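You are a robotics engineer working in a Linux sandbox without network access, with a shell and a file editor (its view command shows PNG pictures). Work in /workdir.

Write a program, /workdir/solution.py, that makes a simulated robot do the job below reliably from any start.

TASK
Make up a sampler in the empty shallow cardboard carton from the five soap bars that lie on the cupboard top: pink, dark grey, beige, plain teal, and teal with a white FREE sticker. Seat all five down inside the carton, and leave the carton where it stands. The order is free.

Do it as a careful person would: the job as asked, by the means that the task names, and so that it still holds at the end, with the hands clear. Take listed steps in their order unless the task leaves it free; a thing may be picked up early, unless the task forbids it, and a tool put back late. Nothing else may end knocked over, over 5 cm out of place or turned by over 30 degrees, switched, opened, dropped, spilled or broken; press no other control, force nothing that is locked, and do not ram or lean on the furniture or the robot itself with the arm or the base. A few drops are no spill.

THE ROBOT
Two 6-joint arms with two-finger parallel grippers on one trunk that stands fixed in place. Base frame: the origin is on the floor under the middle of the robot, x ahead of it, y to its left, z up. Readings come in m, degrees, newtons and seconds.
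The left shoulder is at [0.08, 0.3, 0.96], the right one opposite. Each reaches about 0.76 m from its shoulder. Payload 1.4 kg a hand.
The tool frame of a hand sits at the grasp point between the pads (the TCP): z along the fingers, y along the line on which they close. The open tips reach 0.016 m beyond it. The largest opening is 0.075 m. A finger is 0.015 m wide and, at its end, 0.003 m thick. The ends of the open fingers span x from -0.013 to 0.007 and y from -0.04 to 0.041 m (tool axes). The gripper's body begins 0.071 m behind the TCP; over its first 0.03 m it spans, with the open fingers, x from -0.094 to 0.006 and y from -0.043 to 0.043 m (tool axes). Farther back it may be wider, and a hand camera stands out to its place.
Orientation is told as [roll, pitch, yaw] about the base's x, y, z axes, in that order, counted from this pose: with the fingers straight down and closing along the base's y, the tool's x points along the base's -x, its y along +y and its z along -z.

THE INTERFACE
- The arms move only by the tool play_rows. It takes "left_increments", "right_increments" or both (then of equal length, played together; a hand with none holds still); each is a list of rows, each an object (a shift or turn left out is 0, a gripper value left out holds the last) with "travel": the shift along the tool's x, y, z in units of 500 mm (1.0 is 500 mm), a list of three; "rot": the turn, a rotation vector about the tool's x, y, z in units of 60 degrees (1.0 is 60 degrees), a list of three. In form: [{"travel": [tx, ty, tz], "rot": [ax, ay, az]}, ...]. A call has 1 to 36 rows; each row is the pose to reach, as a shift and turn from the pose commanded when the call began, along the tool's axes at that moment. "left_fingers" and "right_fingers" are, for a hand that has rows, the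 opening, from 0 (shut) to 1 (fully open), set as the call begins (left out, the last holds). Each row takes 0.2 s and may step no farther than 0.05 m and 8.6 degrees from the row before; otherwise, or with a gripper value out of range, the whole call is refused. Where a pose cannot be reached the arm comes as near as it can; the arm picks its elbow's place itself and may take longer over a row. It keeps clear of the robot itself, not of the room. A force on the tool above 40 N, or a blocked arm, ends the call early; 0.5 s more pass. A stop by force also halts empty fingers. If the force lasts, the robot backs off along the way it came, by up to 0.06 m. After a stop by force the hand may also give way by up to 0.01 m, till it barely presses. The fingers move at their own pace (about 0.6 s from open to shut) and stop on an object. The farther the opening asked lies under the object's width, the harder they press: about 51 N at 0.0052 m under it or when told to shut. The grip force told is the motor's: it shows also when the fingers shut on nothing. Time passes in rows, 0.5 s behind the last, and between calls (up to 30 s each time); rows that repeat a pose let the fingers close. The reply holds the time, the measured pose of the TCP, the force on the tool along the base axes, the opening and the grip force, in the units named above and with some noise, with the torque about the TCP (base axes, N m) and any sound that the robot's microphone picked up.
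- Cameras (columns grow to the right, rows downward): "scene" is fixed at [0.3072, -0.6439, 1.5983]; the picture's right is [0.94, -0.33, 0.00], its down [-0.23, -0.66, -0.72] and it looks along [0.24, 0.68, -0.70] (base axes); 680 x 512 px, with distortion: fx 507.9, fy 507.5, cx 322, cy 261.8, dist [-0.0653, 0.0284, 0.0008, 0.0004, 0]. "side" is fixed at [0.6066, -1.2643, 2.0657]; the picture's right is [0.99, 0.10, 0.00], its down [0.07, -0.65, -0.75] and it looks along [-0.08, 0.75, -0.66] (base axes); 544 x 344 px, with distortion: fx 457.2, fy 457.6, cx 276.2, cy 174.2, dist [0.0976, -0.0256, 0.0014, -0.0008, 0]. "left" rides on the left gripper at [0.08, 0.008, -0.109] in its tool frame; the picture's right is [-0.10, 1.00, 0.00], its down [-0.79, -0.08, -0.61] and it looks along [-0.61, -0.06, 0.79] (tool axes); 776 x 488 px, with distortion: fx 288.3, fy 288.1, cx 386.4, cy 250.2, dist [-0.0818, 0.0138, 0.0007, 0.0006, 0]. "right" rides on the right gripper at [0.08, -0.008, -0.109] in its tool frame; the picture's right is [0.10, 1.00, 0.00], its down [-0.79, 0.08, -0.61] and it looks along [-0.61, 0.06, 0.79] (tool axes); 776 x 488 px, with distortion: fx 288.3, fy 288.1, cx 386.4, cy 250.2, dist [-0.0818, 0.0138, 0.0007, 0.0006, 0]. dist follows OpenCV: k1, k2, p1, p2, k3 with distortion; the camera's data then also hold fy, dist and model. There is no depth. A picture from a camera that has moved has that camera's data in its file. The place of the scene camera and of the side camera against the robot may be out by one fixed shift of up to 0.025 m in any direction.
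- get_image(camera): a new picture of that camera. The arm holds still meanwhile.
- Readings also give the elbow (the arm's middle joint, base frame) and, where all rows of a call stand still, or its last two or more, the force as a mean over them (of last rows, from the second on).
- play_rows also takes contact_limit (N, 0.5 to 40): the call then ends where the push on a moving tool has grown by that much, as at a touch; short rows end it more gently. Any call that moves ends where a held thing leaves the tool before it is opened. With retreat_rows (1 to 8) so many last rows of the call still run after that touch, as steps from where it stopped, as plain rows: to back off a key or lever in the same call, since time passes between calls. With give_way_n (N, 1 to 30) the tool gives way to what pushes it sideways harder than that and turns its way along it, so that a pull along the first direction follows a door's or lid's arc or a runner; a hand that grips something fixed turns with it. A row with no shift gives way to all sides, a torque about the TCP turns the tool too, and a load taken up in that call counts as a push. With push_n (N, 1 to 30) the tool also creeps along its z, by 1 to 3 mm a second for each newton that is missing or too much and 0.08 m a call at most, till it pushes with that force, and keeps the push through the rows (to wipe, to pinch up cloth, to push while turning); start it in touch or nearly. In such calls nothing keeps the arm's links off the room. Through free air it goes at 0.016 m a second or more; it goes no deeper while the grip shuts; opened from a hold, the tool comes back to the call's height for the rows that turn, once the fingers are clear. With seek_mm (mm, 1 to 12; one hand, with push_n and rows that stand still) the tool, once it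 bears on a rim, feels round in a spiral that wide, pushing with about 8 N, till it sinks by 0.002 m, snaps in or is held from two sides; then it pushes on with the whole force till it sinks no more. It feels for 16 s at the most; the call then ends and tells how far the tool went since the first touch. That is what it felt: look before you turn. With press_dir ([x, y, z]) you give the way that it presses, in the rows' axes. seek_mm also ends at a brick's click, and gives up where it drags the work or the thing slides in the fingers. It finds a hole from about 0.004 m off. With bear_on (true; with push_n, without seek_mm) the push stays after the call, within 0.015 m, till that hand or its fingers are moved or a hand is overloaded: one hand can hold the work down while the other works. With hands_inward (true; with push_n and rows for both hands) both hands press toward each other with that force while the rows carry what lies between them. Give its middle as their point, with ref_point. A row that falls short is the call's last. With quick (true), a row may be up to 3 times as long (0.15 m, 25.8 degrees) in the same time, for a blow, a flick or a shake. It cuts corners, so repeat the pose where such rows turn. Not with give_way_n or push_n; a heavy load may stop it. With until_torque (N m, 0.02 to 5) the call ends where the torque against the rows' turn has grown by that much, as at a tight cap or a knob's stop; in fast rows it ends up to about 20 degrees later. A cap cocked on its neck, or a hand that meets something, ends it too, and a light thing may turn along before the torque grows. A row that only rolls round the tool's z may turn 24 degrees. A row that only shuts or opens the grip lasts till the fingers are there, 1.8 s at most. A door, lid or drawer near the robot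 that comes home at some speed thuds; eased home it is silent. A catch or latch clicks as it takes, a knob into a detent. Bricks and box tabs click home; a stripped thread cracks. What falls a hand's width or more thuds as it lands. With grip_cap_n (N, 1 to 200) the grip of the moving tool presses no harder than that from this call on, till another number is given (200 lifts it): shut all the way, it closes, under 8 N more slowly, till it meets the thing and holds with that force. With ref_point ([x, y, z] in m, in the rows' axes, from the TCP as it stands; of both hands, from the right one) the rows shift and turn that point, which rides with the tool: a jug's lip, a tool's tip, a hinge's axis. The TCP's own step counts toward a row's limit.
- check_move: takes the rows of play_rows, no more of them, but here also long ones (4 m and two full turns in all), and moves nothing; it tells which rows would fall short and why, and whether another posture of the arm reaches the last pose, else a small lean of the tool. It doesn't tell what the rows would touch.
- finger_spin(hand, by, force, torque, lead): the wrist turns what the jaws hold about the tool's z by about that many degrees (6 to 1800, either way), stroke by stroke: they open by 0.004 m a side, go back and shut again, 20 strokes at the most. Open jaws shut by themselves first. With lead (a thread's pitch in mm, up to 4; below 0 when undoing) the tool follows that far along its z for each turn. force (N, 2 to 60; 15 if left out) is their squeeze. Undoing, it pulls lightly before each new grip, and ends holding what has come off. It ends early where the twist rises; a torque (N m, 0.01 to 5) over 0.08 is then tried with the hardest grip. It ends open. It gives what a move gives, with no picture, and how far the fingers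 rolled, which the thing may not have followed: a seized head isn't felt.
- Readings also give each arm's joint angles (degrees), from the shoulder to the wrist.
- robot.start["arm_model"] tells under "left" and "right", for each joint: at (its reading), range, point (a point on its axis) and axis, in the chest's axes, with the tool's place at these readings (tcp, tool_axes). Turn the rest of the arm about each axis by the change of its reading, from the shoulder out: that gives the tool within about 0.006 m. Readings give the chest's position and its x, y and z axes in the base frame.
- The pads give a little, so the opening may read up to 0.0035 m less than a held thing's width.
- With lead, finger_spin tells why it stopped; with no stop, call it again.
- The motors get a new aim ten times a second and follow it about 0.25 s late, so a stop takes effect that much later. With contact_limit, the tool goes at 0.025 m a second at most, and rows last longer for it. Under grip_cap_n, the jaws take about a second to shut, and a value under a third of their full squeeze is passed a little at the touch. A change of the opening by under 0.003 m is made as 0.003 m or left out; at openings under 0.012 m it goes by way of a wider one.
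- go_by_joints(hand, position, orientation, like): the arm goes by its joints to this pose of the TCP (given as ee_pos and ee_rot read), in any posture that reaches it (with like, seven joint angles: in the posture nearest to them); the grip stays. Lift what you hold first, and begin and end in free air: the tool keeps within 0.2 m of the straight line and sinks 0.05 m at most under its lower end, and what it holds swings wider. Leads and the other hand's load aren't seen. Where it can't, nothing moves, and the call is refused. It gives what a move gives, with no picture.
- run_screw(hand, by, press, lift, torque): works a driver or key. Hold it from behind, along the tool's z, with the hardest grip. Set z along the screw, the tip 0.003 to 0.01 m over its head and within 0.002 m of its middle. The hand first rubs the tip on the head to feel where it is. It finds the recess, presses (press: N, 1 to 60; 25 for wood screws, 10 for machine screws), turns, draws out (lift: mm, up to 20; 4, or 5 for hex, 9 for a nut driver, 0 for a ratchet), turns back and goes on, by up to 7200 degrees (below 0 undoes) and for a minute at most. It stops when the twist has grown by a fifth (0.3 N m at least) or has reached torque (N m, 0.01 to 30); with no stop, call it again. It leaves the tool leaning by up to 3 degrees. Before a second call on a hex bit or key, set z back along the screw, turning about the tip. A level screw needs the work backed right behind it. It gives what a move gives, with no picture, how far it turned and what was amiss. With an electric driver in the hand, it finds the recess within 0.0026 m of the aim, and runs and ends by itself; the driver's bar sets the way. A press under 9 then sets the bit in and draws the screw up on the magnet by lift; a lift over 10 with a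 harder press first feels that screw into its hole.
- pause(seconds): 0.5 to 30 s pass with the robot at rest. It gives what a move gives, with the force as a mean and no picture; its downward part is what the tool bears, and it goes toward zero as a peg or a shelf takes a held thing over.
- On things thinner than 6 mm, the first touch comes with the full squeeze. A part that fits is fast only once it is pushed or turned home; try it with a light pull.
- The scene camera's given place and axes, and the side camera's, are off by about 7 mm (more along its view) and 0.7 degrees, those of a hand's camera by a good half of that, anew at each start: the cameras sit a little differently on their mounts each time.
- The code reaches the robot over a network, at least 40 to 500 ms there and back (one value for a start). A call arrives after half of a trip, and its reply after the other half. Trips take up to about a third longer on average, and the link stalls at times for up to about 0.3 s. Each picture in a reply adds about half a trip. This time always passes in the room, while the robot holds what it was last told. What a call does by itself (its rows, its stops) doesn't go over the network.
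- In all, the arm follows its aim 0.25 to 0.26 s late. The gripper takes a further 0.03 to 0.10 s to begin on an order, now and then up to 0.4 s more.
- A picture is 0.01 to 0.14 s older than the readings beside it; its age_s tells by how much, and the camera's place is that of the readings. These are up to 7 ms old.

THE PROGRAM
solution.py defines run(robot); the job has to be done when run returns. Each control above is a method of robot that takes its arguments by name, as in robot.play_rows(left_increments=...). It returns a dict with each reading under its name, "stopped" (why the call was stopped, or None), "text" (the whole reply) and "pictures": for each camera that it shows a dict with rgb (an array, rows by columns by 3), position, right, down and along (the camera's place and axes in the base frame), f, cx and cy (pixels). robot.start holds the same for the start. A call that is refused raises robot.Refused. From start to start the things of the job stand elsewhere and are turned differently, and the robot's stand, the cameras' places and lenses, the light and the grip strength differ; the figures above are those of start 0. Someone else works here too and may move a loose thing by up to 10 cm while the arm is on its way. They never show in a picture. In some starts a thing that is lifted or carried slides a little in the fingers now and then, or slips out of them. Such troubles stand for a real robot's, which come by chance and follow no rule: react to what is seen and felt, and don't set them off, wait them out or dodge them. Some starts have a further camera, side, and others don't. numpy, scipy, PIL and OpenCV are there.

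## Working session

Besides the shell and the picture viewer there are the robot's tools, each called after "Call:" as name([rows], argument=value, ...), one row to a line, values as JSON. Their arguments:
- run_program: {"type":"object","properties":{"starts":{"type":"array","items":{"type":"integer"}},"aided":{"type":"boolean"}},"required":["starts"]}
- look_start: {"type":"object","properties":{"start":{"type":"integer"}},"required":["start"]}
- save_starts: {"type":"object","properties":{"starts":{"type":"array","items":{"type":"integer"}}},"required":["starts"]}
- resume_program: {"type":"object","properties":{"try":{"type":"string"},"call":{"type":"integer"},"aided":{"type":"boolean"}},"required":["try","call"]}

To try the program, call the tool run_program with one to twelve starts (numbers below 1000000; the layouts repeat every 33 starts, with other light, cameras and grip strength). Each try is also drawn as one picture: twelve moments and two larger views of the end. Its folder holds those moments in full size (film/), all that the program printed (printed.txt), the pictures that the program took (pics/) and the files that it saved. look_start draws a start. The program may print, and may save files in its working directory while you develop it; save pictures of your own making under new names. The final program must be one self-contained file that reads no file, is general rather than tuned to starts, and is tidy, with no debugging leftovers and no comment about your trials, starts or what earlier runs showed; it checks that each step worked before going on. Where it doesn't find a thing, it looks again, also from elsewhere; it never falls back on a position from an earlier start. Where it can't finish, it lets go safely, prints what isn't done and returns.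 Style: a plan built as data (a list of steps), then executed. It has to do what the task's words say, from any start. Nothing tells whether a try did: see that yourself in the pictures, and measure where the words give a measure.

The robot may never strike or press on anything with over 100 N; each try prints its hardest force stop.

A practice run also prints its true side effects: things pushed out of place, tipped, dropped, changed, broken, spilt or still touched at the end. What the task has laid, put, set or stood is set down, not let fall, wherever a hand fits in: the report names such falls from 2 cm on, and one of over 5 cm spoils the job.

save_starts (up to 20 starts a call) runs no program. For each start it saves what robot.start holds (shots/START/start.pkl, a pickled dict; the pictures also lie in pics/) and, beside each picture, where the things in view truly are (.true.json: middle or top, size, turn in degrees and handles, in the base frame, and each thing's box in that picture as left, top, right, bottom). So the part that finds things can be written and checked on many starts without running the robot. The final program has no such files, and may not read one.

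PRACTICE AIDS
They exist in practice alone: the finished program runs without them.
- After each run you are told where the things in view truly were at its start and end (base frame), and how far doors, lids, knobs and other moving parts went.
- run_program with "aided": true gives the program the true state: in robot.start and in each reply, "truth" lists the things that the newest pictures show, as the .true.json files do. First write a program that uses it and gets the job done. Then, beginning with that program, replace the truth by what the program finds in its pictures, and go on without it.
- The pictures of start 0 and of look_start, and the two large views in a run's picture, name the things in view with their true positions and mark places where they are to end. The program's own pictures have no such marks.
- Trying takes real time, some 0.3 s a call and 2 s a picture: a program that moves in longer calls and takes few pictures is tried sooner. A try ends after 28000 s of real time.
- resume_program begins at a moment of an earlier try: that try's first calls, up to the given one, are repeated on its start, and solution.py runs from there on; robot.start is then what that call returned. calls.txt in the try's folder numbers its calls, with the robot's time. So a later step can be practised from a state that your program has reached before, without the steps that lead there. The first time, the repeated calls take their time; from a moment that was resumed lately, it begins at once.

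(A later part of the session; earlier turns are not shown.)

```bash
cd /workdir; wc -l src/*; cat src/00* src/10_geometry.py src/40_reach.py
```

```text
  187 src/10_geometry.py
  382 src/20_vision.py
  223 src/30_world.py
  202 src/40_reach.py
  264 src/50_plan.py
   87 src/60_motion.py
  289 src/70_job.py
 1634 total
"""Pack five soap bars into the shallow carton, flat and in two layers.

The hand cameras find the bars (by their labels) and the carton (by its outline), and every
picture also refines a model of each arm's errors. From what has been seen a plan is built as a
list of steps. The steps are executed and checked one by one, and the plan is built anew
whenever the world turns out to differ from it.
"""
import contextlib
import functools
import itertools
from collections import namedtuple

import cv2
import numpy as np
from scipy.spatial.transform import Rotation

NAMES = ("pink", "dark grey", "beige", "plain teal", "stickered teal")
TOP = 0.86                                    # height of the cupboard top
BAR = np.array([0.0575, 0.0305, 0.0105])      # half sizes
CARTON = np.array([0.131, 0.079, 0.030])
WALL = 0.003
FLOOR, RIM = TOP + WALL, TOP + 2 * CARTON[2]
OPEN = 0.075
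UP = np.array([0.0, 0.0, 1.0])


# ---------------------------------------------------------------------------------- geometry

def rigid(turn=(0, 0, 0), shift=(0, 0, 0)):
    """4 x 4 pose (or a stack of them) from a rotation vector and a shift."""
    turn, shift = np.broadcast_arrays(np.array(turn, float), np.array(shift, float))
    pose = np.zeros(turn.shape[:-1] + (4, 4))
    pose[..., :3, :3] = Rotation.from_rotvec(turn.reshape(-1, 3).copy()).as_matrix().reshape(turn.shape + (3,))
    pose[..., :3, 3], pose[..., 3, 3] = shift, 1
    return pose


def screw(x):
    return rigid(x[:3], x[3:])


def unscrew(pose):
    return np.r_[Rotation.from_matrix(pose[:3, :3]).as_rotvec(), pose[:3, 3]]


def inv(pose):
    return np.linalg.inv(pose)


def put(pose, points):
    """Points given in the frame of pose, told in the frame that pose is given in."""
    return points @ np.swapaxes(pose[..., :3, :3], -1, -2) + pose[..., None, :3, 3]


def adjoint(pose):
    turn, shift = pose[:3, :3], pose[:3, 3]
    return np.block([[turn, np.zeros((3, 3))], [np.cross(shift, turn.T).T, turn]])


def flat(x, y, z, yaw):
    return rigid((0, 0, yaw), (x, y, z))


def yaw_of(pose):
    return np.arctan2(pose[..., 1, 0], pose[..., 0, 0])


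def shifted(pose, by):
    return rigid(shift=by) @ pose


def blend(a, b, share):
    """Poses on the straight way from a to b."""
    share = np.asarray(share, float)[..., None]
    pose = a @ rigid(share * unscrew(inv(a) @ b)[:3])
    pose[..., :3, 3] = a[:3, 3] + share * (b[:3, 3] - a[:3, 3])
    return pose


def apart(a, b):
    """Distance and angle between two poses."""
    step = unscrew(inv(a) @ b)
    return np.linalg.norm(step[3:]), np.linalg.norm(step[:3])


def gap(a, b):
    return np.linalg.norm(a[:3, 3] - b[:3, 3])


def lattice(*axes):
    return np.stack(np.meshgrid(*axes, indexing="ij"), -1).reshape(-1, len(axes))


def corners(half):
    return lattice(*[(-h, h) for h in half])


def half_of(name):
    return CARTON if name == "carton" else BAR


def solids_of(name, pose):
    """A thing as a list of boxes (pose, half sizes)."""
    if name != "carton":
        return [(pose, BAR)]
    walls = []
    for axis, sign in itertools.product((0, 1), (-1, 1)):
        half, middle = CARTON.copy(), np.zeros(3)
        half[axis], middle[axis] = WALL / 2, sign * (CARTON[axis] - WALL / 2)
        walls.append((pose @ rigid(shift=middle), half))
    return walls


class Arm:
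    """Kinematics of one arm, with the errors between its readings and the truth."""

    AXES = np.array([[0, 0, 1], [0, 1, 0], [0, 1, 0], [0, 1, 0], [1, 0, 0], [0, 0, 1]], float)
    LINKS = np.array([[0.02, 0, 0], [0, 0, 0.264], [-0.06, 0, 0.245], [0, 0, 0.074],
                      [0, 0, 0], [0.044, 0, 0.1663]])
    LOW = np.radians([-100, -80, 31, -84, -80, -112])
    HIGH = np.radians([100, 110, 165, 84, 80, 112])
    # Spread of the errors: base (turn, shift), joint zeros, camera mount (turn, shift).
    SPREAD = np.r_[[0.015] * 3, [0.012] * 3, np.radians([1, 1.5, 1.5, 4, 4, 4]),
                   [0.006] * 3, [0.004] * 3]

    def __init__(self, name, start):
        self.name, self.side = name, 1 if name == "left" else -1
        self.foot = np.array([0.06, 0.3 * self.side, start["chest position"][2]])
        self.mount = inv(self.reading(start)) @ camera_pose(start["pictures"][name])
        self.base, self.zeros, self.seat = np.eye(4), np.zeros(6), np.eye(4)

    def reading(self, reply):
        turn = Rotation.from_euler("xyz", reply[self.name + "_ee_rot"], degrees=True)
        return rigid(turn.as_rotvec(), reply[self.name + "_ee_pos"]) @ rigid((0, np.pi, 0))

    def frames(self, joints):
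        frames = [rigid(shift=self.foot)]
        for turn, link in zip(rigid(self.AXES * joints[:, None]), rigid(shift=self.LINKS)):
            frames.append(frames[-1] @ turn @ link)
        return frames

    def invert(self, pose):
        """Joint angles of the ideal arm; out of reach, the elbow comes out straight."""
        turn = pose[..., :3, :3]
        wrist = pose[..., :3, 3] - turn @ self.LINKS[5] - self.foot
        swing = np.arctan2(wrist[..., 1], wrist[..., 0])
        cos, sin = np.cos(swing)[..., None], np.sin(swing)[..., None]
        ahead = cos * turn[..., 0, :] + sin * turn[..., 1, :]
        across = cos * turn[..., 1, :] - sin * turn[..., 0, :]
        pitch = np.arctan2(ahead[..., 2], turn[..., 2, 2]) % (2 * np.pi)
        out = np.hypot(wrist[..., 0], wrist[..., 1]) - self.LINKS[0, 0] - self.LINKS[3, 2] * np.sin(pitch)
        up = wrist[..., 2] - self.LINKS[3, 2] * np.cos(pitch)
        upper, fore = np.linalg.norm(self.LINKS[1:3], axis=1)
        bend = np.arccos(np.clip((out**2 + up**2 - upper**2 - fore**2) / (2 * upper * fore), -1, 1))
        shoulder = np.arctan2(out, up) - np.arctan2(fore * np.sin(bend), upper + fore * np.cos(bend))
        elbow = bend - np.arctan2(self.LINKS[2, 0], self.LINKS[2, 2])
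        return np.stack([swing, shoulder, elbow, pitch - shoulder - elbow,
                         -np.arcsin(np.clip(across[..., 2], -1, 1)),
                         np.arctan2(across[..., 0], across[..., 1])], -1)

    def tool(self, joints):
        """Where the tool truly is at these joint readings."""
        return self.base @ self.frames(joints + self.zeros)[-1]

    def camera(self, joints):
        return self.tool(joints) @ self.mount @ self.seat

    def joints_for(self, pose):
        return self.invert(inv(self.base) @ pose) - self.zeros

    def slack(self, pose):
        """How far the joints stay within their range, as read and in truth (radians)."""
        joints = self.joints_for(pose)
        return np.min([np.minimum(q - self.LOW, self.HIGH - q).min(-1)
                       for q in (joints, joints + self.zeros)], axis=0)


def camera_pose(picture):
    axes = np.column_stack([picture["right"], picture["down"], picture["along"]])
    return rigid(Rotation.from_matrix(axes).as_rotvec(), picture["position"])


def hand_pose(point, heading, lean=0.0, tilt=0.0):
    """Tool pose whose fingers point down, leant towards heading and tilted sideways."""
    heading, lean, tilt = (np.asarray(a, float)[..., None] for a in (heading, lean, tilt))
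    x, y, z = np.eye(3)
    return rigid(heading * z, point) @ rigid(tilt * x) @ rigid((np.pi - lean) * y)


# ----------------------------------------------------------------------- reach and clearance

RELEASE = 0.067                               # opening at which a bar is let go
TIP_HEIGHT = 0.002                            # of the fingertips over a gripped bar's underside
# Boxes (least corner, greatest corner) round the hand's plate, motor, camera stalk and camera.
HAND_BOXES = (((-0.096, -0.046, -0.102), (0.008, 0.046, -0.071)),
              ((-0.080, -0.036, -0.210), (-0.008, 0.036, -0.102)),
              ((-0.008, -0.018, -0.148), (0.090, 0.018, -0.123)),
              ((0.073, -0.024, -0.136), (0.105, 0.024, -0.104)))


def box_edges(low, high):
    ends = lattice(*zip(low, high))
    return [(a, b) for a, b in itertools.combinations(ends, 2) if (a != b).sum() == 1]


@functools.lru_cache(maxsize=None)
def hand_points(width):
    """Points on the edges of the hand (tool frame)."""
    fingers = finger_points(width)
    edges = [pair for finger in fingers for a, b in zip(finger, finger[1:]) for pair in zip(a, b)]
    edges += [(piece[1], piece[3]) for finger in fingers for piece in finger[2:]]
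    body = [edge for box in HAND_BOXES for edge in box_edges(*box)]
    return np.vstack([fingers.reshape(-1, 3), along_edges(edges, 0.007)[0], along_edges(body, 0.012)[0],
                      *[lattice(*zip(*box)) for box in HAND_BOXES]])


BAR_POINTS = np.vstack([corners(BAR), along_edges([e for e in box_edges(-BAR, BAR) if e[0][2] == e[1][2]], 0.012)[0]])


def clearance(points, things):
    """How far sets of points (..., n, 3) stay from things; height over them counts threefold."""
    least = np.full(points.shape[:-2], 0.05)
    for name, pose in things.items():
        half, local = half_of(name), put(inv(pose), points)
        beside = np.maximum(abs(local[..., 0]) - half[0], abs(local[..., 1]) - half[1])
        if name == "carton":
            beside = abs(beside + WALL / 2) - WALL / 2
        elif isinstance(name, Clutter):         # taken to be as tall as the carton
            half, beside = CARTON, name.distance(local)
        least = np.minimum(least, np.maximum(beside, 3 * (local[..., 2] - half[2])).min(-1))
    return least


def lowest(poses, points):
    return (poses[..., 2, :3] @ points.T).min(-1) + poses[..., 2, 3]


def standing(poses, points, height):
    """The poses moved up or down until the lowest of the points is at that height."""
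    poses = poses.copy()
    poses[..., 2, 3] += height - lowest(poses, points)
    return poses


def squeeze(room, least, ample):
    """Cost of having little room: none from ample on, 1 at least, impossible below."""
    return np.where(room < least, np.inf, (np.maximum(ample - room, 0) / (ample - least)) ** 2)


def grip_pose(lean, offset):
    """The tool in the frame of a bar that it holds across its width, short of its middle."""
    pose = hand_pose((-offset, 0, 0), 0, np.radians(lean))
    return standing(pose, finger_points(2 * BAR[1]).reshape(-1, 3), TIP_HEIGHT - BAR[2])


GRIPS = [grip_pose(lean, offset) for lean in (0, 14, 26, 37, 46) for offset in (0, 0.018, 0.035)]
ENDS = rigid([(0, 0, 0), (0, 0, np.pi)])


# Least joint slack (radians) and least room (m): a plan keeps something in hand for its execution.
ROOMY, TIGHT, DOING = (0.02, 0.003), (0.005, 0.0015), (-0.01, 0.0005)
# A tool pose, the pose over it from which it is reached, and what that costs.
Option = namedtuple("Option", "cost tool over")


def hover(arm, tools, height, slack):
    """Poses over the given ones, drawn back towards the shoulder as far as the reach demands."""
    inward = arm.foot - tools[..., :3, 3]
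    inward *= (1, 1, 0) / np.linalg.norm(inward[..., :2], axis=-1, keepdims=True)
    overs, short = tools.copy(), np.ones(len(tools), bool)
    for back in (0, 0.008, 0.016, 0.028, 0.045):
        overs[short, :3, 3] = (tools[:, :3, 3] + back * inward + height[..., None] * UP)[short]
        short[short] = arm.slack(overs[short]) < slack
    return overs, ~short


def rate(arm, tools, points, things, margins):
    """The options of bringing the points, which ride with the tool, down to each of these poses."""
    slack, least = margins
    cost, overs = 0.6 * squeeze(arm.slack(tools), slack, 0.2), tools.copy()
    room, live = np.full(len(tools), -1.0), np.flatnonzero(np.isfinite(cost))
    if len(live):
        points = points[(tools[live, 2, :3] @ points.T + tools[live, 2, 3:] < RIM + 0.006).any(0)]
        room[live] = clearance(put(tools[live], points), things)
        live = live[room[live] >= least]
    if len(live):
        overs[live], reached = hover(arm, tools[live], RIM + 0.014 - lowest(tools[live], points), slack)
        room[live[~reached]] = -1
        way = (overs - tools)[:, :3, 3]
        aslant = live[way[live, :2].any(1)]
        for share in (0.2, 0.4, 0.6, 0.8):
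            passing = put(tools[aslant], points) + share * way[aslant, None]
            room[aslant] = np.minimum(room[aslant], clearance(passing, things))
    return Option(cost + 2 * squeeze(room, least, 0.010), tools, overs)


def cheapest(options, extra=0):
    cost = options.cost + extra
    return Option(*(column[cost.argmin()] for column in options._replace(cost=cost)))


def above(things, height):
    """The things that stand up over this height."""
    return {name: pose for name, pose in things.items()
            if put(pose, corners(half_of(name)))[:, 2].max() > height + 0.008}


def pick_option(arm, grip, bar, things, margins):
    """The best way to take a bar with this grip; the closing fingers may turn it a little."""
    turns, pivot = np.radians([0, -7, 7]), rigid(shift=(grip[0, 3], 0, 0))
    bars = (bar @ ENDS[:, None] @ pivot @ rigid(np.outer(turns, UP)) @ inv(pivot)).reshape(-1, 4, 4)
    things = above(things, bar[2, 3] - BAR[2])
    options = rate(arm, bars @ grip, hand_points(OPEN), things, margins)
    jostling = squeeze(clearance(put(bars, BAR_POINTS), things), -0.004, 0)
    return cheapest(options, 3 * np.tile(abs(turns), 2) + jostling + 10 * abs(grip[0, 3]))


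# Ways to hold a bar askew while setting it down: pitch (far end up) and roll, in degrees.
SLANTS = [(pitch, roll) for pitch in (0, 7, -7) for roll in (0, 7, -7, 14, -14, 20, -20)
          if abs(pitch) + abs(roll) <= 21]


def place_options(arm, grip, slots, things, margins, slants=SLANTS):
    """For each slot of one level, the best way to set down a bar that is held with this grip."""
    hand = hand_points(RELEASE)
    points, body = np.vstack([hand, put(inv(grip), BAR_POINTS)]), hand[hand[:, 2] < -0.05]
    things = above(things, slots[0, 2, 3] - BAR[2])
    best = Option(np.full(len(slots), np.inf), slots.copy(), slots.copy())
    for end, (pitch, roll) in itertools.product(ENDS, np.radians(slants)):
        tool = standing(rigid((roll, 0, 0)) @ rigid((0, -pitch, 0)) @ grip, points, 0.0012 - BAR[2])
        fall = (tool @ inv(grip))[2, 3]
        if fall < 0.015 and lowest(tool, body) > 0.006 - BAR[2]:
            options = rate(arm, slots @ (end @ tool), points, things, margins)
            options.cost[:] += 70 * (fall - 0.0012)
            better = options.cost < best.cost
            for kept, new in zip(best, options):
                kept[better] = new[better]
    return best


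# A stroke of the shut fingers against a bar's side: the spot, from the bar's middle, and its travel.
Stroke = namedtuple("Stroke", "spot travel")
# Attitudes of the shut hand for a stroke: heading against the arm's own, lean, roll (degrees).
ATTITUDES = np.radians(lattice(range(-60, 61, 10), (0, 15, 27, 33, 38, 42, 46, 50, 55, 60), range(-100, 101, 20)))


def stroke_options(arm, bar, stroke, things, margins):
    """The best way to make a stroke, as the options of its beginning and its end."""
    points, ground = hand_points(0.0), bar[2, 3] - BAR[2]
    tips, body = points[points[:, 2] > -0.05], points[points[:, 2] <= -0.05]
    spot = stroke.spot @ bar[:3, :3]
    axis = np.argmax(abs(spot) / BAR)
    outward, sideways = bar[:3, axis] * np.sign(spot[axis]), bar[:3, 1 - axis]
    contact = bar[:3, 3] + BAR[axis] * outward + spot[1 - axis] * sideways
    heading, lean, roll = ATTITUDES.T
    attitudes = hand_pose(contact, heading + bearing(arm, contact), lean) @ rigid(np.outer(roll, UP))
    starts = np.concatenate([standing(attitudes, tips, ground + height) for height in (0.004, 0.007)])
    placed = put(starts, tips) - contact
    depth = np.where(placed[..., 2] < BAR[2] + 0.001, -placed @ outward, -np.inf)
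    leading = depth > depth.max(1, keepdims=True) - 0.003
    beside = (placed @ sideways * leading).sum(1) / leading.sum(1)
    starts[:, :3, 3] += np.outer(depth.max(1) + 0.006, outward) - np.outer(beside, sideways)
    clumsy = (60 * (lowest(starts, tips) - ground) + squeeze(lowest(starts, body) - ground, 0.006, 0.015)
              + 2 * np.maximum(starts[:, :3, 2] @ outward, 0) + abs(starts[:, :3, 2] @ sideways))
    worst, travel = np.zeros(len(starts)), stroke.travel - 0.006 * outward
    for share in (1, 0, 0.5):
        worst = np.maximum(worst, rate(arm, shifted(starts, share * travel), points, things, margins).cost)
        keep = np.argsort(worst + clumsy)[:max(np.isfinite(worst + clumsy).sum(), 1)]
        starts, worst, clumsy = starts[keep], worst[keep], clumsy[keep]
    cost = worst + clumsy + squeeze(clearance(put(starts, body), {"bar": bar}), 0.003, 0.01)
    return [cheapest(rate(arm, shifted(starts, share * travel), points, things, margins)._replace(cost=cost))
            for share in (0, 1)]


def bearing(arm, point):
    return np.arctan2(point[..., 1] - arm.foot[1], point[..., 0] - arm.foot[0])


def vantages(arm, point):
    """Tool poses from which the hand's camera has the point in open view, from three sides."""
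    for heading in bearing(arm, point) + np.radians([0, 30, -30]):
        for slant in np.radians(np.arange(22, 63, 8)):
            eye = point - 0.26 * np.array([np.sin(slant) * np.cos(heading), np.sin(slant) * np.sin(heading),
                                           -np.cos(slant)])
            pose = hand_pose((0, 0, 0), heading, slant - np.radians(17))
            pose = shifted(pose, eye - (pose @ arm.mount)[:3, 3])
            if arm.slack(pose) > 0.05 and lowest(pose, hand_points(OPEN)) > RIM + 0.025:
                yield pose
                breakcat: 'src/00*': No such file or directory
```

```bash
cd /workdir; cat src/50_plan.py
```

```text
# ---------------------------------------------------------------------------------- planning

# action is "carry" (how: the grip) or "shove" (how: the stroke); goal is in the carton's frame.
Step = namedtuple("Step", "action name arm how goal")
RELAY, DRAW = 2.5, 6.0                        # costs of setting a bar down on the way, and of shoving it
EASE = 1.5, 2.0                               # cost up to which setting down is easy, by layer
INSIDE = CARTON[:2] - WALL
TURNING_RADIUS = 0.055                        # how far from its middle friction holds a sliding bar


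def level_of(carton, pose):
    """The layer (0 or 1) in which a bar lies flat inside the carton, else None."""
    local = put(inv(carton) @ pose, corners(BAR))
    if (abs(local[:, :2]) < CARTON[:2] + 0.003).all() and local[:, 2].max() < CARTON[2] - 0.005:
        return int(local[:, 2].mean() + CARTON[2] > WALL + 2 * BAR[2]) if abs(pose[2, 2]) > 0.99 else None


def slot_grid(level, yaws, spacing):
    """Poses in which a bar could lie in one layer, in the carton's frame."""
    slots = []
    for yaw in np.radians(yaws):
        play = INSIDE - 0.004 - abs(flat(0, 0, 0, yaw)[:2, :2]) @ BAR[:2]
        if play.min() >= 0:
            axes = [np.linspace(-p, p, 1 + 2 * round(p / spacing)) for p in play]
            slots.append(rigid((0, 0, yaw), lattice(*axes, [WALL + BAR[2] * (1 + 2 * level) - CARTON[2]])))
    return np.concatenate(slots)


SLOTS = slot_grid(0, (0, 75, 90, 105), 0.006), slot_grid(1, range(0, 180, 15), 0.009)


def finger_room(slots, others):
    """For each pair of bars, the gap that is left between them for a finger."""
    def one_way(a, b):
        points = put(inv(a)[:, None] @ b, corners(BAR)[::2])[..., :2]
        gaps = np.maximum(points.min(2), -points.max(2)) - BAR[:2]
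        return np.maximum(gaps[..., 0] + 0.006, gaps[..., 1])
    return np.minimum(one_way(slots, others), one_way(others, slots).T)


def footing(slots, bars):
    """How far each slot's middle lies within what these bars would hold up."""
    spots = lattice(np.linspace(-0.054, 0.054, 19), np.linspace(-0.027, 0.027, 10), [0])
    borne = np.zeros((len(slots), len(spots)), bool)
    for bar in bars:
        borne |= (abs(put(inv(bar) @ slots, spots)[..., :2]) < BAR[:2] - 0.002).all(2)
    angles = np.linspace(0, 2 * np.pi, 16, endpoint=False)
    outwards = spots[:, :2] @ np.array([np.cos(angles), np.sin(angles)])
    return np.where(borne[..., None], outwards, -1).max(1).min(1)


def slid(bar, stroke, turning=0.8):
    """The poses that a bar passes through in a stroke, if it turns so readily."""
    poses, step, spot = [bar], stroke.travel / 6, stroke.spot @ bar[:3, :3]
    for _ in range(6):
        lever = poses[-1][:3, :3] @ spot
        turn = turning * np.cross(lever, step) / (TURNING_RADIUS**2 + lever @ lever)
        contact = poses[-1][:3, 3] + lever
        poses.append(rigid(turn * UP, contact + step) @ shifted(poses[-1], -contact))
    return poses[1:]


class Planner:
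    """Builds the list of steps that fills the carton: three bars on its floor and two on them."""

    def __init__(self, world, failures):
        self.arms, self.ground, self.failures = world.arms, world.ground, failures
        self.things, self.margins = world.flattened(), ROOMY
        self.carton = self.things["carton"]
        self.away = self.carton[:3, 0] * np.sign(self.carton[:2, 0] @ self.carton[:2, 3])

    def plan(self):
        """The steps as far as they can be foreseen."""
        plan = []
        while self.bars(None) and len(plan) < 24:
            steps = self.next_steps(ROOMY) or self.next_steps(TIGHT)
            if not steps:
                break
            for step in steps:
                self.things[step.name] = self.carton @ step.goal
                if step.action == "shove" and step.name in self.bars(0):
                    self.close_up()
            plan += steps
        return plan

    def bars(self, level):
        return [name for name in NAMES if name in self.things and level_of(self.carton, self.things[name]) == level]

    def without(self, *names):
        return {name: pose for name, pose in self.things.items() if name not in names}

    def next_steps(self, margins):
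        """Fill the layer at ease if that can be; else by feeding bars in and pushing them on; else anyhow."""
        self.margins, level = margins, int(len(self.bars(0)) >= 3)
        slots, count = SLOTS[level], min(len(self.bars(None)), 2 if level else 3 - len(self.bars(0)))
        feed = slots[(abs(slots[:, 0, 0]) < 0.01) & (abs(slots[:, 1, 3]) < 0.008) & (abs(self.depth(slots) + 0.025) < 0.03)]
        return (self.fill(level, slots, count, EASE[level]) or self.push(level) or self.fill(level, feed, 1, EASE[level])
                or self.fill(level, slots, count) or self.fill(level, slots, 1) or self.fill(1 - level, SLOTS[1 - level], 1))

    def depth(self, slots):
        """How far along the carton the slots lie, counted away from the robot."""
        return slots[..., 0, 3] * (self.carton[:3, 0] @ self.away)

    def each_grip(self, cost):
        return np.array([[cost(arm, grip) for grip in GRIPS] for arm in self.arms])

    def picking(self, name):
        """What it costs to take the bar, by arm and grip."""
        def cost(arm, grip):
            failed = sum(step.name == name and step.arm is arm and step.how is grip for step in self.failures)
            return pick_option(arm, grip, self.things[name], self.without(name), self.margins).cost + 1.5 * failed
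        return self.each_grip(cost)

    def placing(self, poses, things, slants=SLANTS):
        """What it costs to set a bar down, by arm, grip and pose."""
        return self.each_grip(lambda arm, grip: place_options(arm, grip, poses, things, self.margins, slants).cost)

    def shoving(self, arm, name, stroke, things):
        failed = sum(step.action == "shove" and step.name == name and step.arm is arm for step in self.failures)
        return stroke_options(arm, self.things[name], stroke, things, self.margins)[0].cost + 0.7 * failed

    def wobbliness(self, level, slots):
        """Cost of lying insecurely on the layer below."""
        if level and len(slots):
            return squeeze(footing(slots, [self.things[name] for name in self.bars(0)]), 0.012, 0.024)
        return np.zeros(len(slots))

    def fill(self, level, slots, count, limit=np.inf):
        """Choose count slots of a layer and the bars for them; gives the steps for the first."""
        loose, slots = self.bars(None), self.carton @ slots
        if self.bars(level):
            slots = slots[finger_room(slots, np.array([self.things[n] for n in self.bars(level)])).min(1) > 0.006]
        wobbly = self.wobbliness(level, slots)
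        slots, wobbly = slots[np.isfinite(wobbly)], wobbly[np.isfinite(wobbly)]
        if not len(slots):
            return None
        fixed = self.without(*loose)
        placing = self.placing(slots, fixed) + wobbly
        usable = placing.min((0, 1)) < limit
        slots, placing = slots[usable], placing[..., usable]
        picking, costs = [self.picking(name) for name in loose], []
        for name, picks in zip(loose, picking):
            picks = picks[..., None]
            if np.isinf(picks.min()):           # to be drawn to the arm of its side, and best left till last
                own = np.array([[[arm.side * self.things[name][1, 3] >= 0]] for arm in self.arms])
                picks = np.where(own, DRAW + 10 * slots[:, 0, 3], np.inf)
            costs.append(np.minimum((picks + placing).min((0, 1)), picks.min((0, 1)) + RELAY + placing.min((0, 1))))
        for pairs in best_sets(np.array(costs), 2.5 * squeeze(finger_room(slots, slots), 0.010, 0.020), count):
            bars, chosen = zip(*sorted(pairs, key=lambda pair: -slots[pair[1], 0, 3]))
            chosen = slots[list(chosen)]
            if all(self.placing(chosen[[k]], {**fixed, **dict(enumerate(chosen[:k]))}).min() < limit + 0.5
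                   for k in range(1, count)):
                name, picks = loose[bars[0]], picking[bars[0]]
                steps = self.draw(name) if np.isinf(picks.min()) else self.move(name, picks, chosen[0])
                if steps:
                    return steps
        return None

    def move(self, name, picking, slot):
        """Carry a bar to its slot, if need be by way of a spot where it can be taken afresh."""
        def carry(costs, pose):
            arm, grip = np.unravel_index(costs.argmin(), costs.shape)
            return Step("carry", name, self.arms[arm], GRIPS[grip], inv(self.carton) @ pose)

        others = self.without(name)
        placing = self.placing(slot[None], others)[..., 0]
        direct = picking + placing
        if direct.min() > picking.min() + RELAY + placing.min():
            grid = lattice(np.arange(0.3, 0.7, 0.03), np.arange(-0.3, 0.31, 0.04), np.radians(range(0, 180, 20)))
            spots = rigid(np.outer(grid[:, 2], UP), grid * (1, 1, 0) + (TOP + BAR[2]) * UP)
            spots = spots[(self.footprint_room(spots, others) > 0.015) & (self.on_ground(spots) > 0.03)]
            resting = self.placing(spots, others, [(0, 0)]) if len(spots) else np.full((1, 1, 1), np.inf)
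            first, second = picking[..., None] + resting, placing[..., None] + resting
            total = first.min((0, 1)) + second.min((0, 1))
            if total.min() < direct.min():
                best = (total + np.linalg.norm(spots[:, :3, 3] - self.things[name][:3, 3], axis=1)).argmin()
                return [carry(first[..., best], spots[best]), carry(second[..., best], slot)]
        return [carry(direct, slot)] if np.isfinite(direct.min()) else None

    def on_ground(self, poses):
        """How far the poses lie within the part of the top that things have been seen standing on."""
        return np.array([cv2.pointPolygonTest(self.ground, tuple(pose[:2, 3]), True) for pose in poses])

    def footprint_room(self, poses, things):
        room = clearance(put(poses, BAR_POINTS), things)
        return np.where([in_carton(self.carton, pose) for pose in poses], -1, room)

    def awkwardness(self, poses, things):
        """What it would cost to take a bar lying so; if it cannot be, by how far it is out of reach."""
        beyond = [np.linalg.norm(poses[:, :2, 3] - arm.foot[:2], axis=1)
                  - (0.48 + 0.21 * abs(np.cos(yaw_of(poses) - bearing(arm, poses[:, :3, 3])))) for arm in self.arms]
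        return np.minimum(self.placing(poses, things, [(0, 0)]).min((0, 1)), 4 + 30 * np.min(beyond, axis=0).clip(0))

    def draw(self, name):
        """Shove a bar that cannot be taken towards where it can."""
        bar, others = self.things[name], self.without(name)
        sides = [((x, y * BAR[1], 0), -y * np.pi / 2) for x in (-0.03, 0, 0.03) for y in (-1, 1)]
        sides += [((-BAR[0], 0, 0), 0), ((BAR[0], 0, 0), np.pi)]
        strokes = [Stroke(bar[:3, :3] @ spot, length * (bar @ flat(0, 0, 0, inward + slant))[:3, 0])
                   for spot, inward in sides for slant in np.radians([-30, 0, 30]) for length in (0.04, 0.065, 0.09)]
        ways = np.array([[slid(bar, stroke, turning) for turning in (0.5, 0.8, 1.1)] for stroke in strokes])
        room = self.footprint_room(ways.reshape(-1, 4, 4), others).reshape(len(strokes), -1).min(1)
        room -= min(self.footprint_room(bar[None], others)[0] - 0.008, 0)
        after = self.awkwardness(ways[:, :, -1].reshape(-1, 4, 4), others).reshape(-1, 3).mean(1)
        after[(after > self.awkwardness(bar[None], {})[0].clip(4) - 0.3)] = np.inf
        after += 2 * squeeze(room, 0.001, 0.015) + squeeze(self.on_ground(ways[:, 1, -1]), 0.005, 0.03)
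        best, step = np.inf, None
        for at, arm in itertools.product(np.argsort(after), self.arms):
            if after[at] + 0.5 < best:
                cost = after[at] + self.shoving(arm, name, strokes[at], others) / 2
                if cost < best:
                    best, step = cost, Step("shove", name, arm, strokes[at], inv(self.carton) @ ways[at, 1, -1])
        return step and [step]

    def row(self, level):
        """The bars of a layer, nearest first."""
        return sorted(self.bars(level), key=lambda name: self.depth(inv(self.carton) @ self.things[name]))

    def push(self, level):
        """Push the bars of a layer on along the carton, so that the next has room within reach."""
        row = self.row(level)
        lengthwise = [abs(self.things[name][:3, 0] @ self.away) > 0.3 for name in row]
        if not row or self.bars(level + 1) or len(row) > 1 and any(lengthwise):
            return None
        name, bar = row[0], self.things[row[0]]
        facing = max(bar[:3, :3] @ rigid(np.outer(range(4), UP) * np.pi / 2)[:, :3, :3], key=lambda axes: axes[:, 1] @ self.away)
        half, ahead = abs(facing.T @ bar[:3, :3]) @ BAR, self.away @ facing
        skew = np.arctan(-ahead[0] / ahead[1])
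        reach = abs(ahead) @ half if abs(skew) > 0.15 else half[1] + 0.002
        room = INSIDE[0] - 0.006 - reach - 2 * BAR[1] * (len(row) - 1) - self.depth(inv(self.carton) @ bar)
        best, step = 0.0, None
        for length, arm in itertools.product(np.arange(min(room, 0.05 if level else 1), 0.012, -0.01), self.arms):
            aside = np.clip(skew * (TURNING_RADIUS**2 + half[1] ** 2) / length, -0.45 * half[0], 0.45 * half[0])
            stroke = Stroke(facing @ (aside, -half[1], 0), length * self.away)
            end = slid(bar, stroke)[-1]
            if 60 * length + 1.5 > best and np.isfinite(self.wobbliness(level, end[None])[0]):
                gain = 60 * length + 2 - self.shoving(arm, name, stroke, self.without(*row))
                if gain > best:
                    best, step = gain, Step("shove", name, arm, stroke, inv(self.carton) @ end)
        return step and [step]

    def close_up(self):
        """Move each bar of the row on as far as the one before it demands."""
        row = self.row(0)
        for before, name in zip(row, row[1:]):
            overlap = 2 * BAR[1] - (self.things[name] - self.things[before])[:3, 3] @ self.away
            self.things[name] = shifted(self.things[name], max(overlap, 0) * self.away)


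def best_sets(costs, crowding, count):
    """The cheapest ways to pair count bars with as many slots; costs is by bar and slot."""
    least = np.float32(costs.min(0, initial=np.inf))
    sets, crowded, crowding = np.arange(len(least))[:, None], np.zeros(len(least), np.float32), np.float32(crowding)
    for _ in range(count - 1):
        more = crowded[:, None] + sum(crowding[column] for column in sets.T)
        old, new = np.nonzero(np.isfinite(more) & (np.arange(len(least)) > sets[:, -1:]))
        sets, crowded = np.c_[sets[old], new], more[old, new]
        keep = np.argsort(crowded + least[sets].sum(1))[:60000]
        sets, crowded = sets[keep], crowded[keep]
    orders = list(itertools.permutations(range(len(costs)), count))
    totals = np.array([crowded + costs[order, sets].sum(1) for order in orders])
    return [list(zip(orders[totals[:, at].argmin()], sets[at])) for at in np.argsort(totals.min(0))[:300:20]]
```

```bash
cd /workdir; cat src/60_motion.py src/70_job.py
```

```text
# ------------------------------------------------------------------------------------ motion

class Trouble(Exception):
    """A step went wrong, and the things may now lie anywhere."""


class Outdated(Trouble):
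    """A step no longer fits the things as they have just been seen."""


class Driver:
    """Moves the arms to true poses, by way of their error models and readings."""

    def __init__(self, robot):
        self.robot, self.reply = robot, robot.start

    def joints(self, arm):
        return arm.invert(arm.reading(self.reply))

    def tool(self, arm):
        return arm.tool(self.joints(arm))

    def width(self, arm):
        return self.reply[arm.name + "_width"]

    def view(self, arm):
        return View(arm, self.robot.get_image(camera=arm.name)["pictures"][arm.name], self.width(arm))

    def play(self, arm, poses, **options):
        """Pass through poses, given as they should read, and come to rest at the last."""
        poses = list(poses) + [poses[-1]]
        for first in range(0, len(poses), 36):
            origin = inv(arm.reading(self.reply))
            steps = [unscrew(origin @ pose) for pose in poses[first:first + 36]]
            rows = [{"travel": (s[3:] / 0.5).tolist(), "rot": (np.degrees(s[:3]) / 60).tolist()} for s in steps]
            try:
                self.reply = self.robot.play_rows(**{arm.name + "_increments": rows}, **options)
            except self.robot.Refused as refusal:
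                raise Trouble(f"the {arm.name} arm refused to move: {refusal}") from refusal
            if self.reply["stopped"]:
                raise Trouble(f"the {arm.name} arm was stopped: {self.reply['stopped']}")

    def follow(self, arm, way, stride, **options):
        """Play way(share), for share from 0 to 1, in as few rows as the stride allows."""
        for count in itertools.count(1):
            poses = [way(share) for share in np.linspace(0, 1, count + 1)]
            if all(np.all(np.less(apart(a, b), (stride, 3 * stride))) for a, b in zip(poses, poses[1:])):
                return self.play(arm, poses[1:], **options)

    def swing(self, arm, pose, points=None):
        """Go by the joints, in an arc that keeps the points (tool frame) well over the carton."""
        points = hand_points(OPEN) if points is None else points
        begin, end = self.joints(arm), arm.joints_for(pose)
        length = max(apart(self.tool(arm), pose) * np.array([1, 0.1]))

        def way(share):
            joints = begin + share * (end - begin)
            tool = arm.tool(joints)
            lack = max(RIM + 0.035 - lowest(tool, points), 0) * min(min(share, 1 - share) * length / 0.04, 1)
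            joints[1] -= lack / np.linalg.norm(tool[:2, 3] - arm.foot[:2])
            return arm.frames(joints)[-1]

        self.follow(arm, way, 0.035)

    def line(self, arm, pose, stride=0.015):
        begin, end = arm.reading(self.reply), arm.frames(arm.joints_for(pose))[-1]
        self.follow(arm, lambda share: blend(begin, end, share), stride)

    def settle(self, arm, pose, within=0.0015, tries=2):
        """Work off what the soft joints have left undone; tells how far off the tool remains."""
        for _ in range(tries):
            if np.all(np.less(apart(self.tool(arm), pose), (within, 7 * within))):
                break
            self.line(arm, pose)
        return gap(self.tool(arm), pose)

    def stages(self, arm, begin, end, shares):
        """Go along a line in stages, each of which makes up for what the last fell short."""
        for share in shares:
            self.line(arm, blend(begin, end, share))

    def fingers(self, arm, width, rows=4):
        share = float(np.clip(width / OPEN, 0, 1))
        self.play(arm, [arm.reading(self.reply)] * rows, **{arm.name + "_fingers": share})
        return self.width(arm)


# --------------------------------------------------------------------------------------- job

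# Poses of the left hand (x, y, z, heading, lean); the right hand's are their mirror images.
PARK = (0.30, 0.40, 1.10, 10, 35)
SURVEY = ((0.42, 0.30, 1.06, 0, 25), (0.40, 0.33, 0.99, 25, 8), (0.46, 0.29, 1.00, -45, 25),
          (0.58, 0.24, 1.03, 0, 35), (0.50, 0.14, 1.02, 15, 35), (0.44, 0.14, 1.06, -35, 25))
SEARCH = ((0.36, 0.26, 1.04, 0, 5), (0.55, 0.36, 1.03, 10, 30), (0.62, 0.30, 1.02, -10, 42),
          (0.56, 0.08, 1.03, -25, 38), (0.42, 0.04, 1.03, -40, 12))
# Small departures from a planned place that may make setting down easier.
NUDGES = lattice(*[np.arange(-2, 3) * 0.003] * 2, np.radians([-3, 0, 3]))


def posture(arm, x, y, z, heading, lean):
    return hand_pose((x, y * arm.side, z), np.radians(heading) * arm.side, np.radians(lean))


def differ(a, b, distance, degrees):
    """Whether two poses of a bar or of the carton differ by more than that, either end foremost."""
    return not any(np.all(np.less(apart(a @ end, b), (distance, np.radians(degrees)))) for end in ENDS)


def feasible(option, what):
    if np.isinf(option.cost):
        raise Outdated(f"there is no way to {what}")
    return option


class Job:
    """Executes steps, and checks by sight and by feel that each has worked."""

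    def __init__(self, robot):
        self.drive = Driver(robot)
        self.world = World([Arm(name, robot.start) for name in ("left", "right")])
        self.things = {}                      # as last seen, and as the arm that saw them has to take them
        self.grip = None                      # the tool in the frame of the bar that is held
        self.out = set(self.world.arms)       # the arms that are not parked

    # Getting about

    def load(self):
        """The points that ride with the working hand."""
        hand = hand_points(OPEN)
        return hand if self.grip is None else np.vstack([hand, put(inv(self.grip), BAR_POINTS)])

    def rise(self, arm):
        """Lift the hand until it is clear of everything."""
        for _ in range(3):
            tool = self.drive.tool(arm)
            lack = RIM + 0.014 - lowest(tool, self.load())
            if lack > 0.004:
                self.drive.line(arm, hover(arm, tool[None], np.array([lack]), 0)[0][0])

    def go(self, arm, pose):
        for other in self.out - {arm}:
            self.park(other)
        self.out.add(arm)
        self.rise(arm)
        self.drive.swing(arm, pose, self.load())

    def park(self, arm):
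        self.rise(arm)
        self.drive.swing(arm, posture(arm, *PARK))
        self.out.discard(arm)

    def over(self, arm, option):
        """Come to rest over the place of an option."""
        if differ(self.drive.tool(arm), option.over, 0.025, 12):
            self.go(arm, option.over)
        self.drive.settle(arm, option.over, 0.003, 1)

    def down(self, arm, option, shares):
        self.drive.stages(arm, option.over, option.tool, shares)
        if self.drive.settle(arm, option.tool) > 0.008:
            raise Trouble(f"the {arm.name} hand did not get down to its place")

    def up(self, arm, option):
        self.drive.stages(arm, option.tool, option.over, (0.4, 1))
        self.rise(arm)

    # Looking

    def survey(self):
        """Look over the whole top with both hands, and from more places if something is missing."""
        views = []
        for tour in (SURVEY, SEARCH):
            for arm in self.world.arms:
                for pose in tour:
                    self.go(arm, posture(arm, *pose))
                    views.append(self.drive.view(arm))
            self.world.survey(views)
            if len(self.world.stays) > len(NAMES):
                break

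    def look(self, arm, search=False):
        """Take a picture from where the hand is; tells which things it shows."""
        reader, hiding = Reader(self.drive.view(arm)), []
        if self.grip is not None:
            grip = reader.fit_held(self.grip)
            self.grip = self.grip if grip is None else grip
            hiding = [(arm.tool(reader.view.joints) @ inv(self.grip), BAR + 0.003)]
        shown = self.world.observe(reader, search, hiding)
        self.things = self.world.seen_from(reader.view)
        return shown

    def find(self, arm, name):
        """See a thing from where the hand is, or else from elsewhere."""
        if name in self.look(arm, search=self.grip is None):
            return
        for pose in list(vantages(arm, self.world.stays[name].pose[:3, 3])):
            self.go(arm, shifted(pose, max(RIM + 0.025 - lowest(pose, self.load()), 0) * UP))
            if name in self.look(arm, search=self.grip is None):
                return
        raise Trouble(f"the {name} is not where it was")

    def others(self, *names):
        return {name: pose for name, pose in self.things.items() if name not in names}

    # Steps

    def do(self, step):
        """Execute a step; tells whether the things now lie as the plan has foreseen."""
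        before = self.things = self.world.flattened()
        {"carry": self.carry, "shove": self.shove}[step.action](step)
        after = self.world.flattened()
        foreseen = {**before, step.name: after["carton"] @ step.goal}
        return foreseen.keys() == after.keys() and not any(differ(after[name], foreseen[name], 0.004, 4) for name in after)

    def carry(self, step):
        """Take a bar to its goal; if that fails with the bar still in hand, put it back."""
        arm, name = step.arm, step.name
        origin, bar = self.approach(arm, name, step.how)
        try:
            self.take(arm, name, origin, bar)
            self.place(arm, name, step.goal)
        except Trouble:
            if self.holds(arm):
                self.rise(arm)
                self.over(arm, origin)
                self.down(arm, origin, (0.3, 0.6, 0.85, 1))
                self.release(arm, name, origin, bar)
            raise

    def holds(self, arm):
        return self.grip is not None and abs(self.drive.width(arm) - 2 * BAR[1]) < 0.005

    def approach(self, arm, name, grip):
        """Bring the open fingers down round a bar; tells by which option, and where the bar lies."""
        def aim():
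            return feasible(pick_option(arm, grip, self.things[name], self.others(name), DOING), f"take the {name} bar")

        self.over(arm, aim())
        for again in range(4):
            self.find(arm, name)
            bar, option = self.things[name], aim()
            self.over(arm, option)
            self.drive.stages(arm, option.over, option.tool, (0.3, 0.5))
            shown = self.look(arm, search=True)
            if (name in shown or again) and not differ(self.things[name], bar, 0.008, 6):
                break
            self.rise(arm)
        else:
            raise Trouble(f"the {name} bar keeps moving")
        change = min(self.things[name] @ ENDS @ inv(bar), key=lambda pose: abs(yaw_of(pose)))
        option = Option(option.cost, change @ option.tool, change @ option.over)
        self.down(arm, option, (0.55, 0.85, 1))
        return option, change @ bar

    def take(self, arm, name, option, bar):
        self.drive.fingers(arm, 0)
        self.grip = gripped(inv(bar) @ self.drive.tool(arm))
        if not self.holds(arm):
            raise Trouble(f"the fingers did not close on the {name} bar")
        del self.world.stays[name], self.things[name]
        self.up(arm, option)

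    def place(self, arm, name, goal):
        """Set the held bar down at a goal in the carton's frame."""
        def slot():
            return self.things["carton"] @ goal

        def aim():
            slots = slot() @ rigid(np.outer(NUDGES[:, 2], UP), NUDGES * (1, 1, 0))
            departure = ((NUDGES / (0.005, 0.005, 0.07)) ** 2).sum(1)
            return feasible(cheapest(place_options(arm, self.grip, slots, self.things, DOING), departure),
                            f"set the {name} bar down")

        self.over(arm, aim())
        for _ in range(3):
            if in_carton(np.eye(4), goal):
                self.find(arm, "carton")
            else:
                self.look(arm)
            aimed, grip, option = slot(), self.grip, aim()
            self.over(arm, option)
            self.drive.stages(arm, option.over, option.tool, (0.15, 0.35))
            self.look(arm)
            if not self.holds(arm):
                raise Trouble(f"the {name} bar has slipped out")
            if not differ(slot(), aimed, 0.005, 3) and not differ(inv(self.grip), inv(grip), 0.004, 4):
                break
            self.rise(arm)
        change = slot() @ inv(aimed)
        option = Option(option.cost, change @ option.tool, change @ option.over)
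        self.down(arm, option, (0.45, 0.7, 0.9, 1))
        self.release(arm, name, option, aimed)
        self.find(arm, name)

    def release(self, arm, name, option, slot):
        bar = self.drive.tool(arm) @ inv(self.grip)
        self.drive.fingers(arm, RELEASE)
        self.grip = None
        self.world.stays[name] = Stay(name, flat(*bar[:2, 3], slot[2, 3], yaw_of(bar)))
        self.up(arm, option)
        self.drive.fingers(arm, OPEN, 1)

    def shove(self, step):
        """Slide a bar with the shut fingers."""
        def inspect():
            self.go(arm, next(vantages(arm, self.world.stays[name].pose[:3, 3]), posture(arm, *SURVEY[3])))
            self.find(arm, name)
            return self.things[name]

        arm, name, stroke = step.arm, step.name, step.how
        planned, bar = self.things[name], inspect()
        if differ(bar, planned, 0.008, 6):
            raise Outdated(f"the {name} bar has moved")
        row = self.world.packed() if in_carton(self.things["carton"], bar) else [name]
        begin, end = stroke_options(arm, bar, stroke, self.others(*row), DOING)
        feasible(begin, f"shove the {name} bar")
        self.drive.fingers(arm, 0, 1)
        self.over(arm, begin)
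        self.down(arm, begin, (0.3, 0.6, 0.85, 1))
        self.drive.stages(arm, begin.tool, end.tool, np.linspace(0, 1, 2 + int(gap(begin.tool, end.tool) / 0.025))[1:])
        self.drive.settle(arm, end.tool, 0.003, 1)
        self.up(arm, end)
        self.drive.fingers(arm, OPEN, 1)
        self.world.stays[name] = Stay(name, slid(bar, stroke)[-1])
        if (inspect() - bar)[:3, 3] @ stroke.travel < 0.25 * stroke.travel @ stroke.travel:
            raise Outdated(f"the {name} bar did not slide")

    def let_go(self):
        """Open the hands where they are, and take them out of the way."""
        self.grip = None
        for arm, _ in itertools.product(list(self.out), range(3)):
            with contextlib.suppress(Trouble):
                if arm in self.out:
                    if 0.01 < self.drive.width(arm) < RELEASE - 0.003:
                        self.drive.fingers(arm, RELEASE)
                    self.park(arm)
                    self.drive.fingers(arm, OPEN, 1)

    def undone(self):
        """The bars that are not known to lie seated in the carton."""
        poses = self.world.poses()
        return [name for name in NAMES
                if name not in poses or "carton" not in poses or level_of(poses["carton"], poses[name]) is None]


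def gripped(tool):
    """The tool in the frame of a bar, once the closing fingers have centred and squared that."""
    squared = rigid(np.cross(tool[:3, 1], (0, np.sign(tool[1, 1]), 0))) @ tool
    squared[:3, 3] = tool[:3, 3] * (1, 0, 1)
    return squared


def run(robot):
    job, failures, lost = Job(robot), [], True
    for _ in range(40):
        step = None
        try:
            if lost:
                job.survey()
            plan = Planner(job.world, failures).plan() if "carton" in job.world.stays else []
            if not plan and (lost or not job.undone()) or len(failures) > 12:
                break
            lost = not plan
            for step in plan:
                if not job.do(step):
                    break
        except Trouble as trouble:
            print(f"Planning anew: {trouble}.")
            failures += [step] if step else []
            lost = not isinstance(trouble, Outdated)
            job.let_go()
    job.let_go()
    undone = job.undone()
    print(f"Not seated in the carton: {', '.join(undone)}." if undone else "All five bars are seated in the carton.")
```

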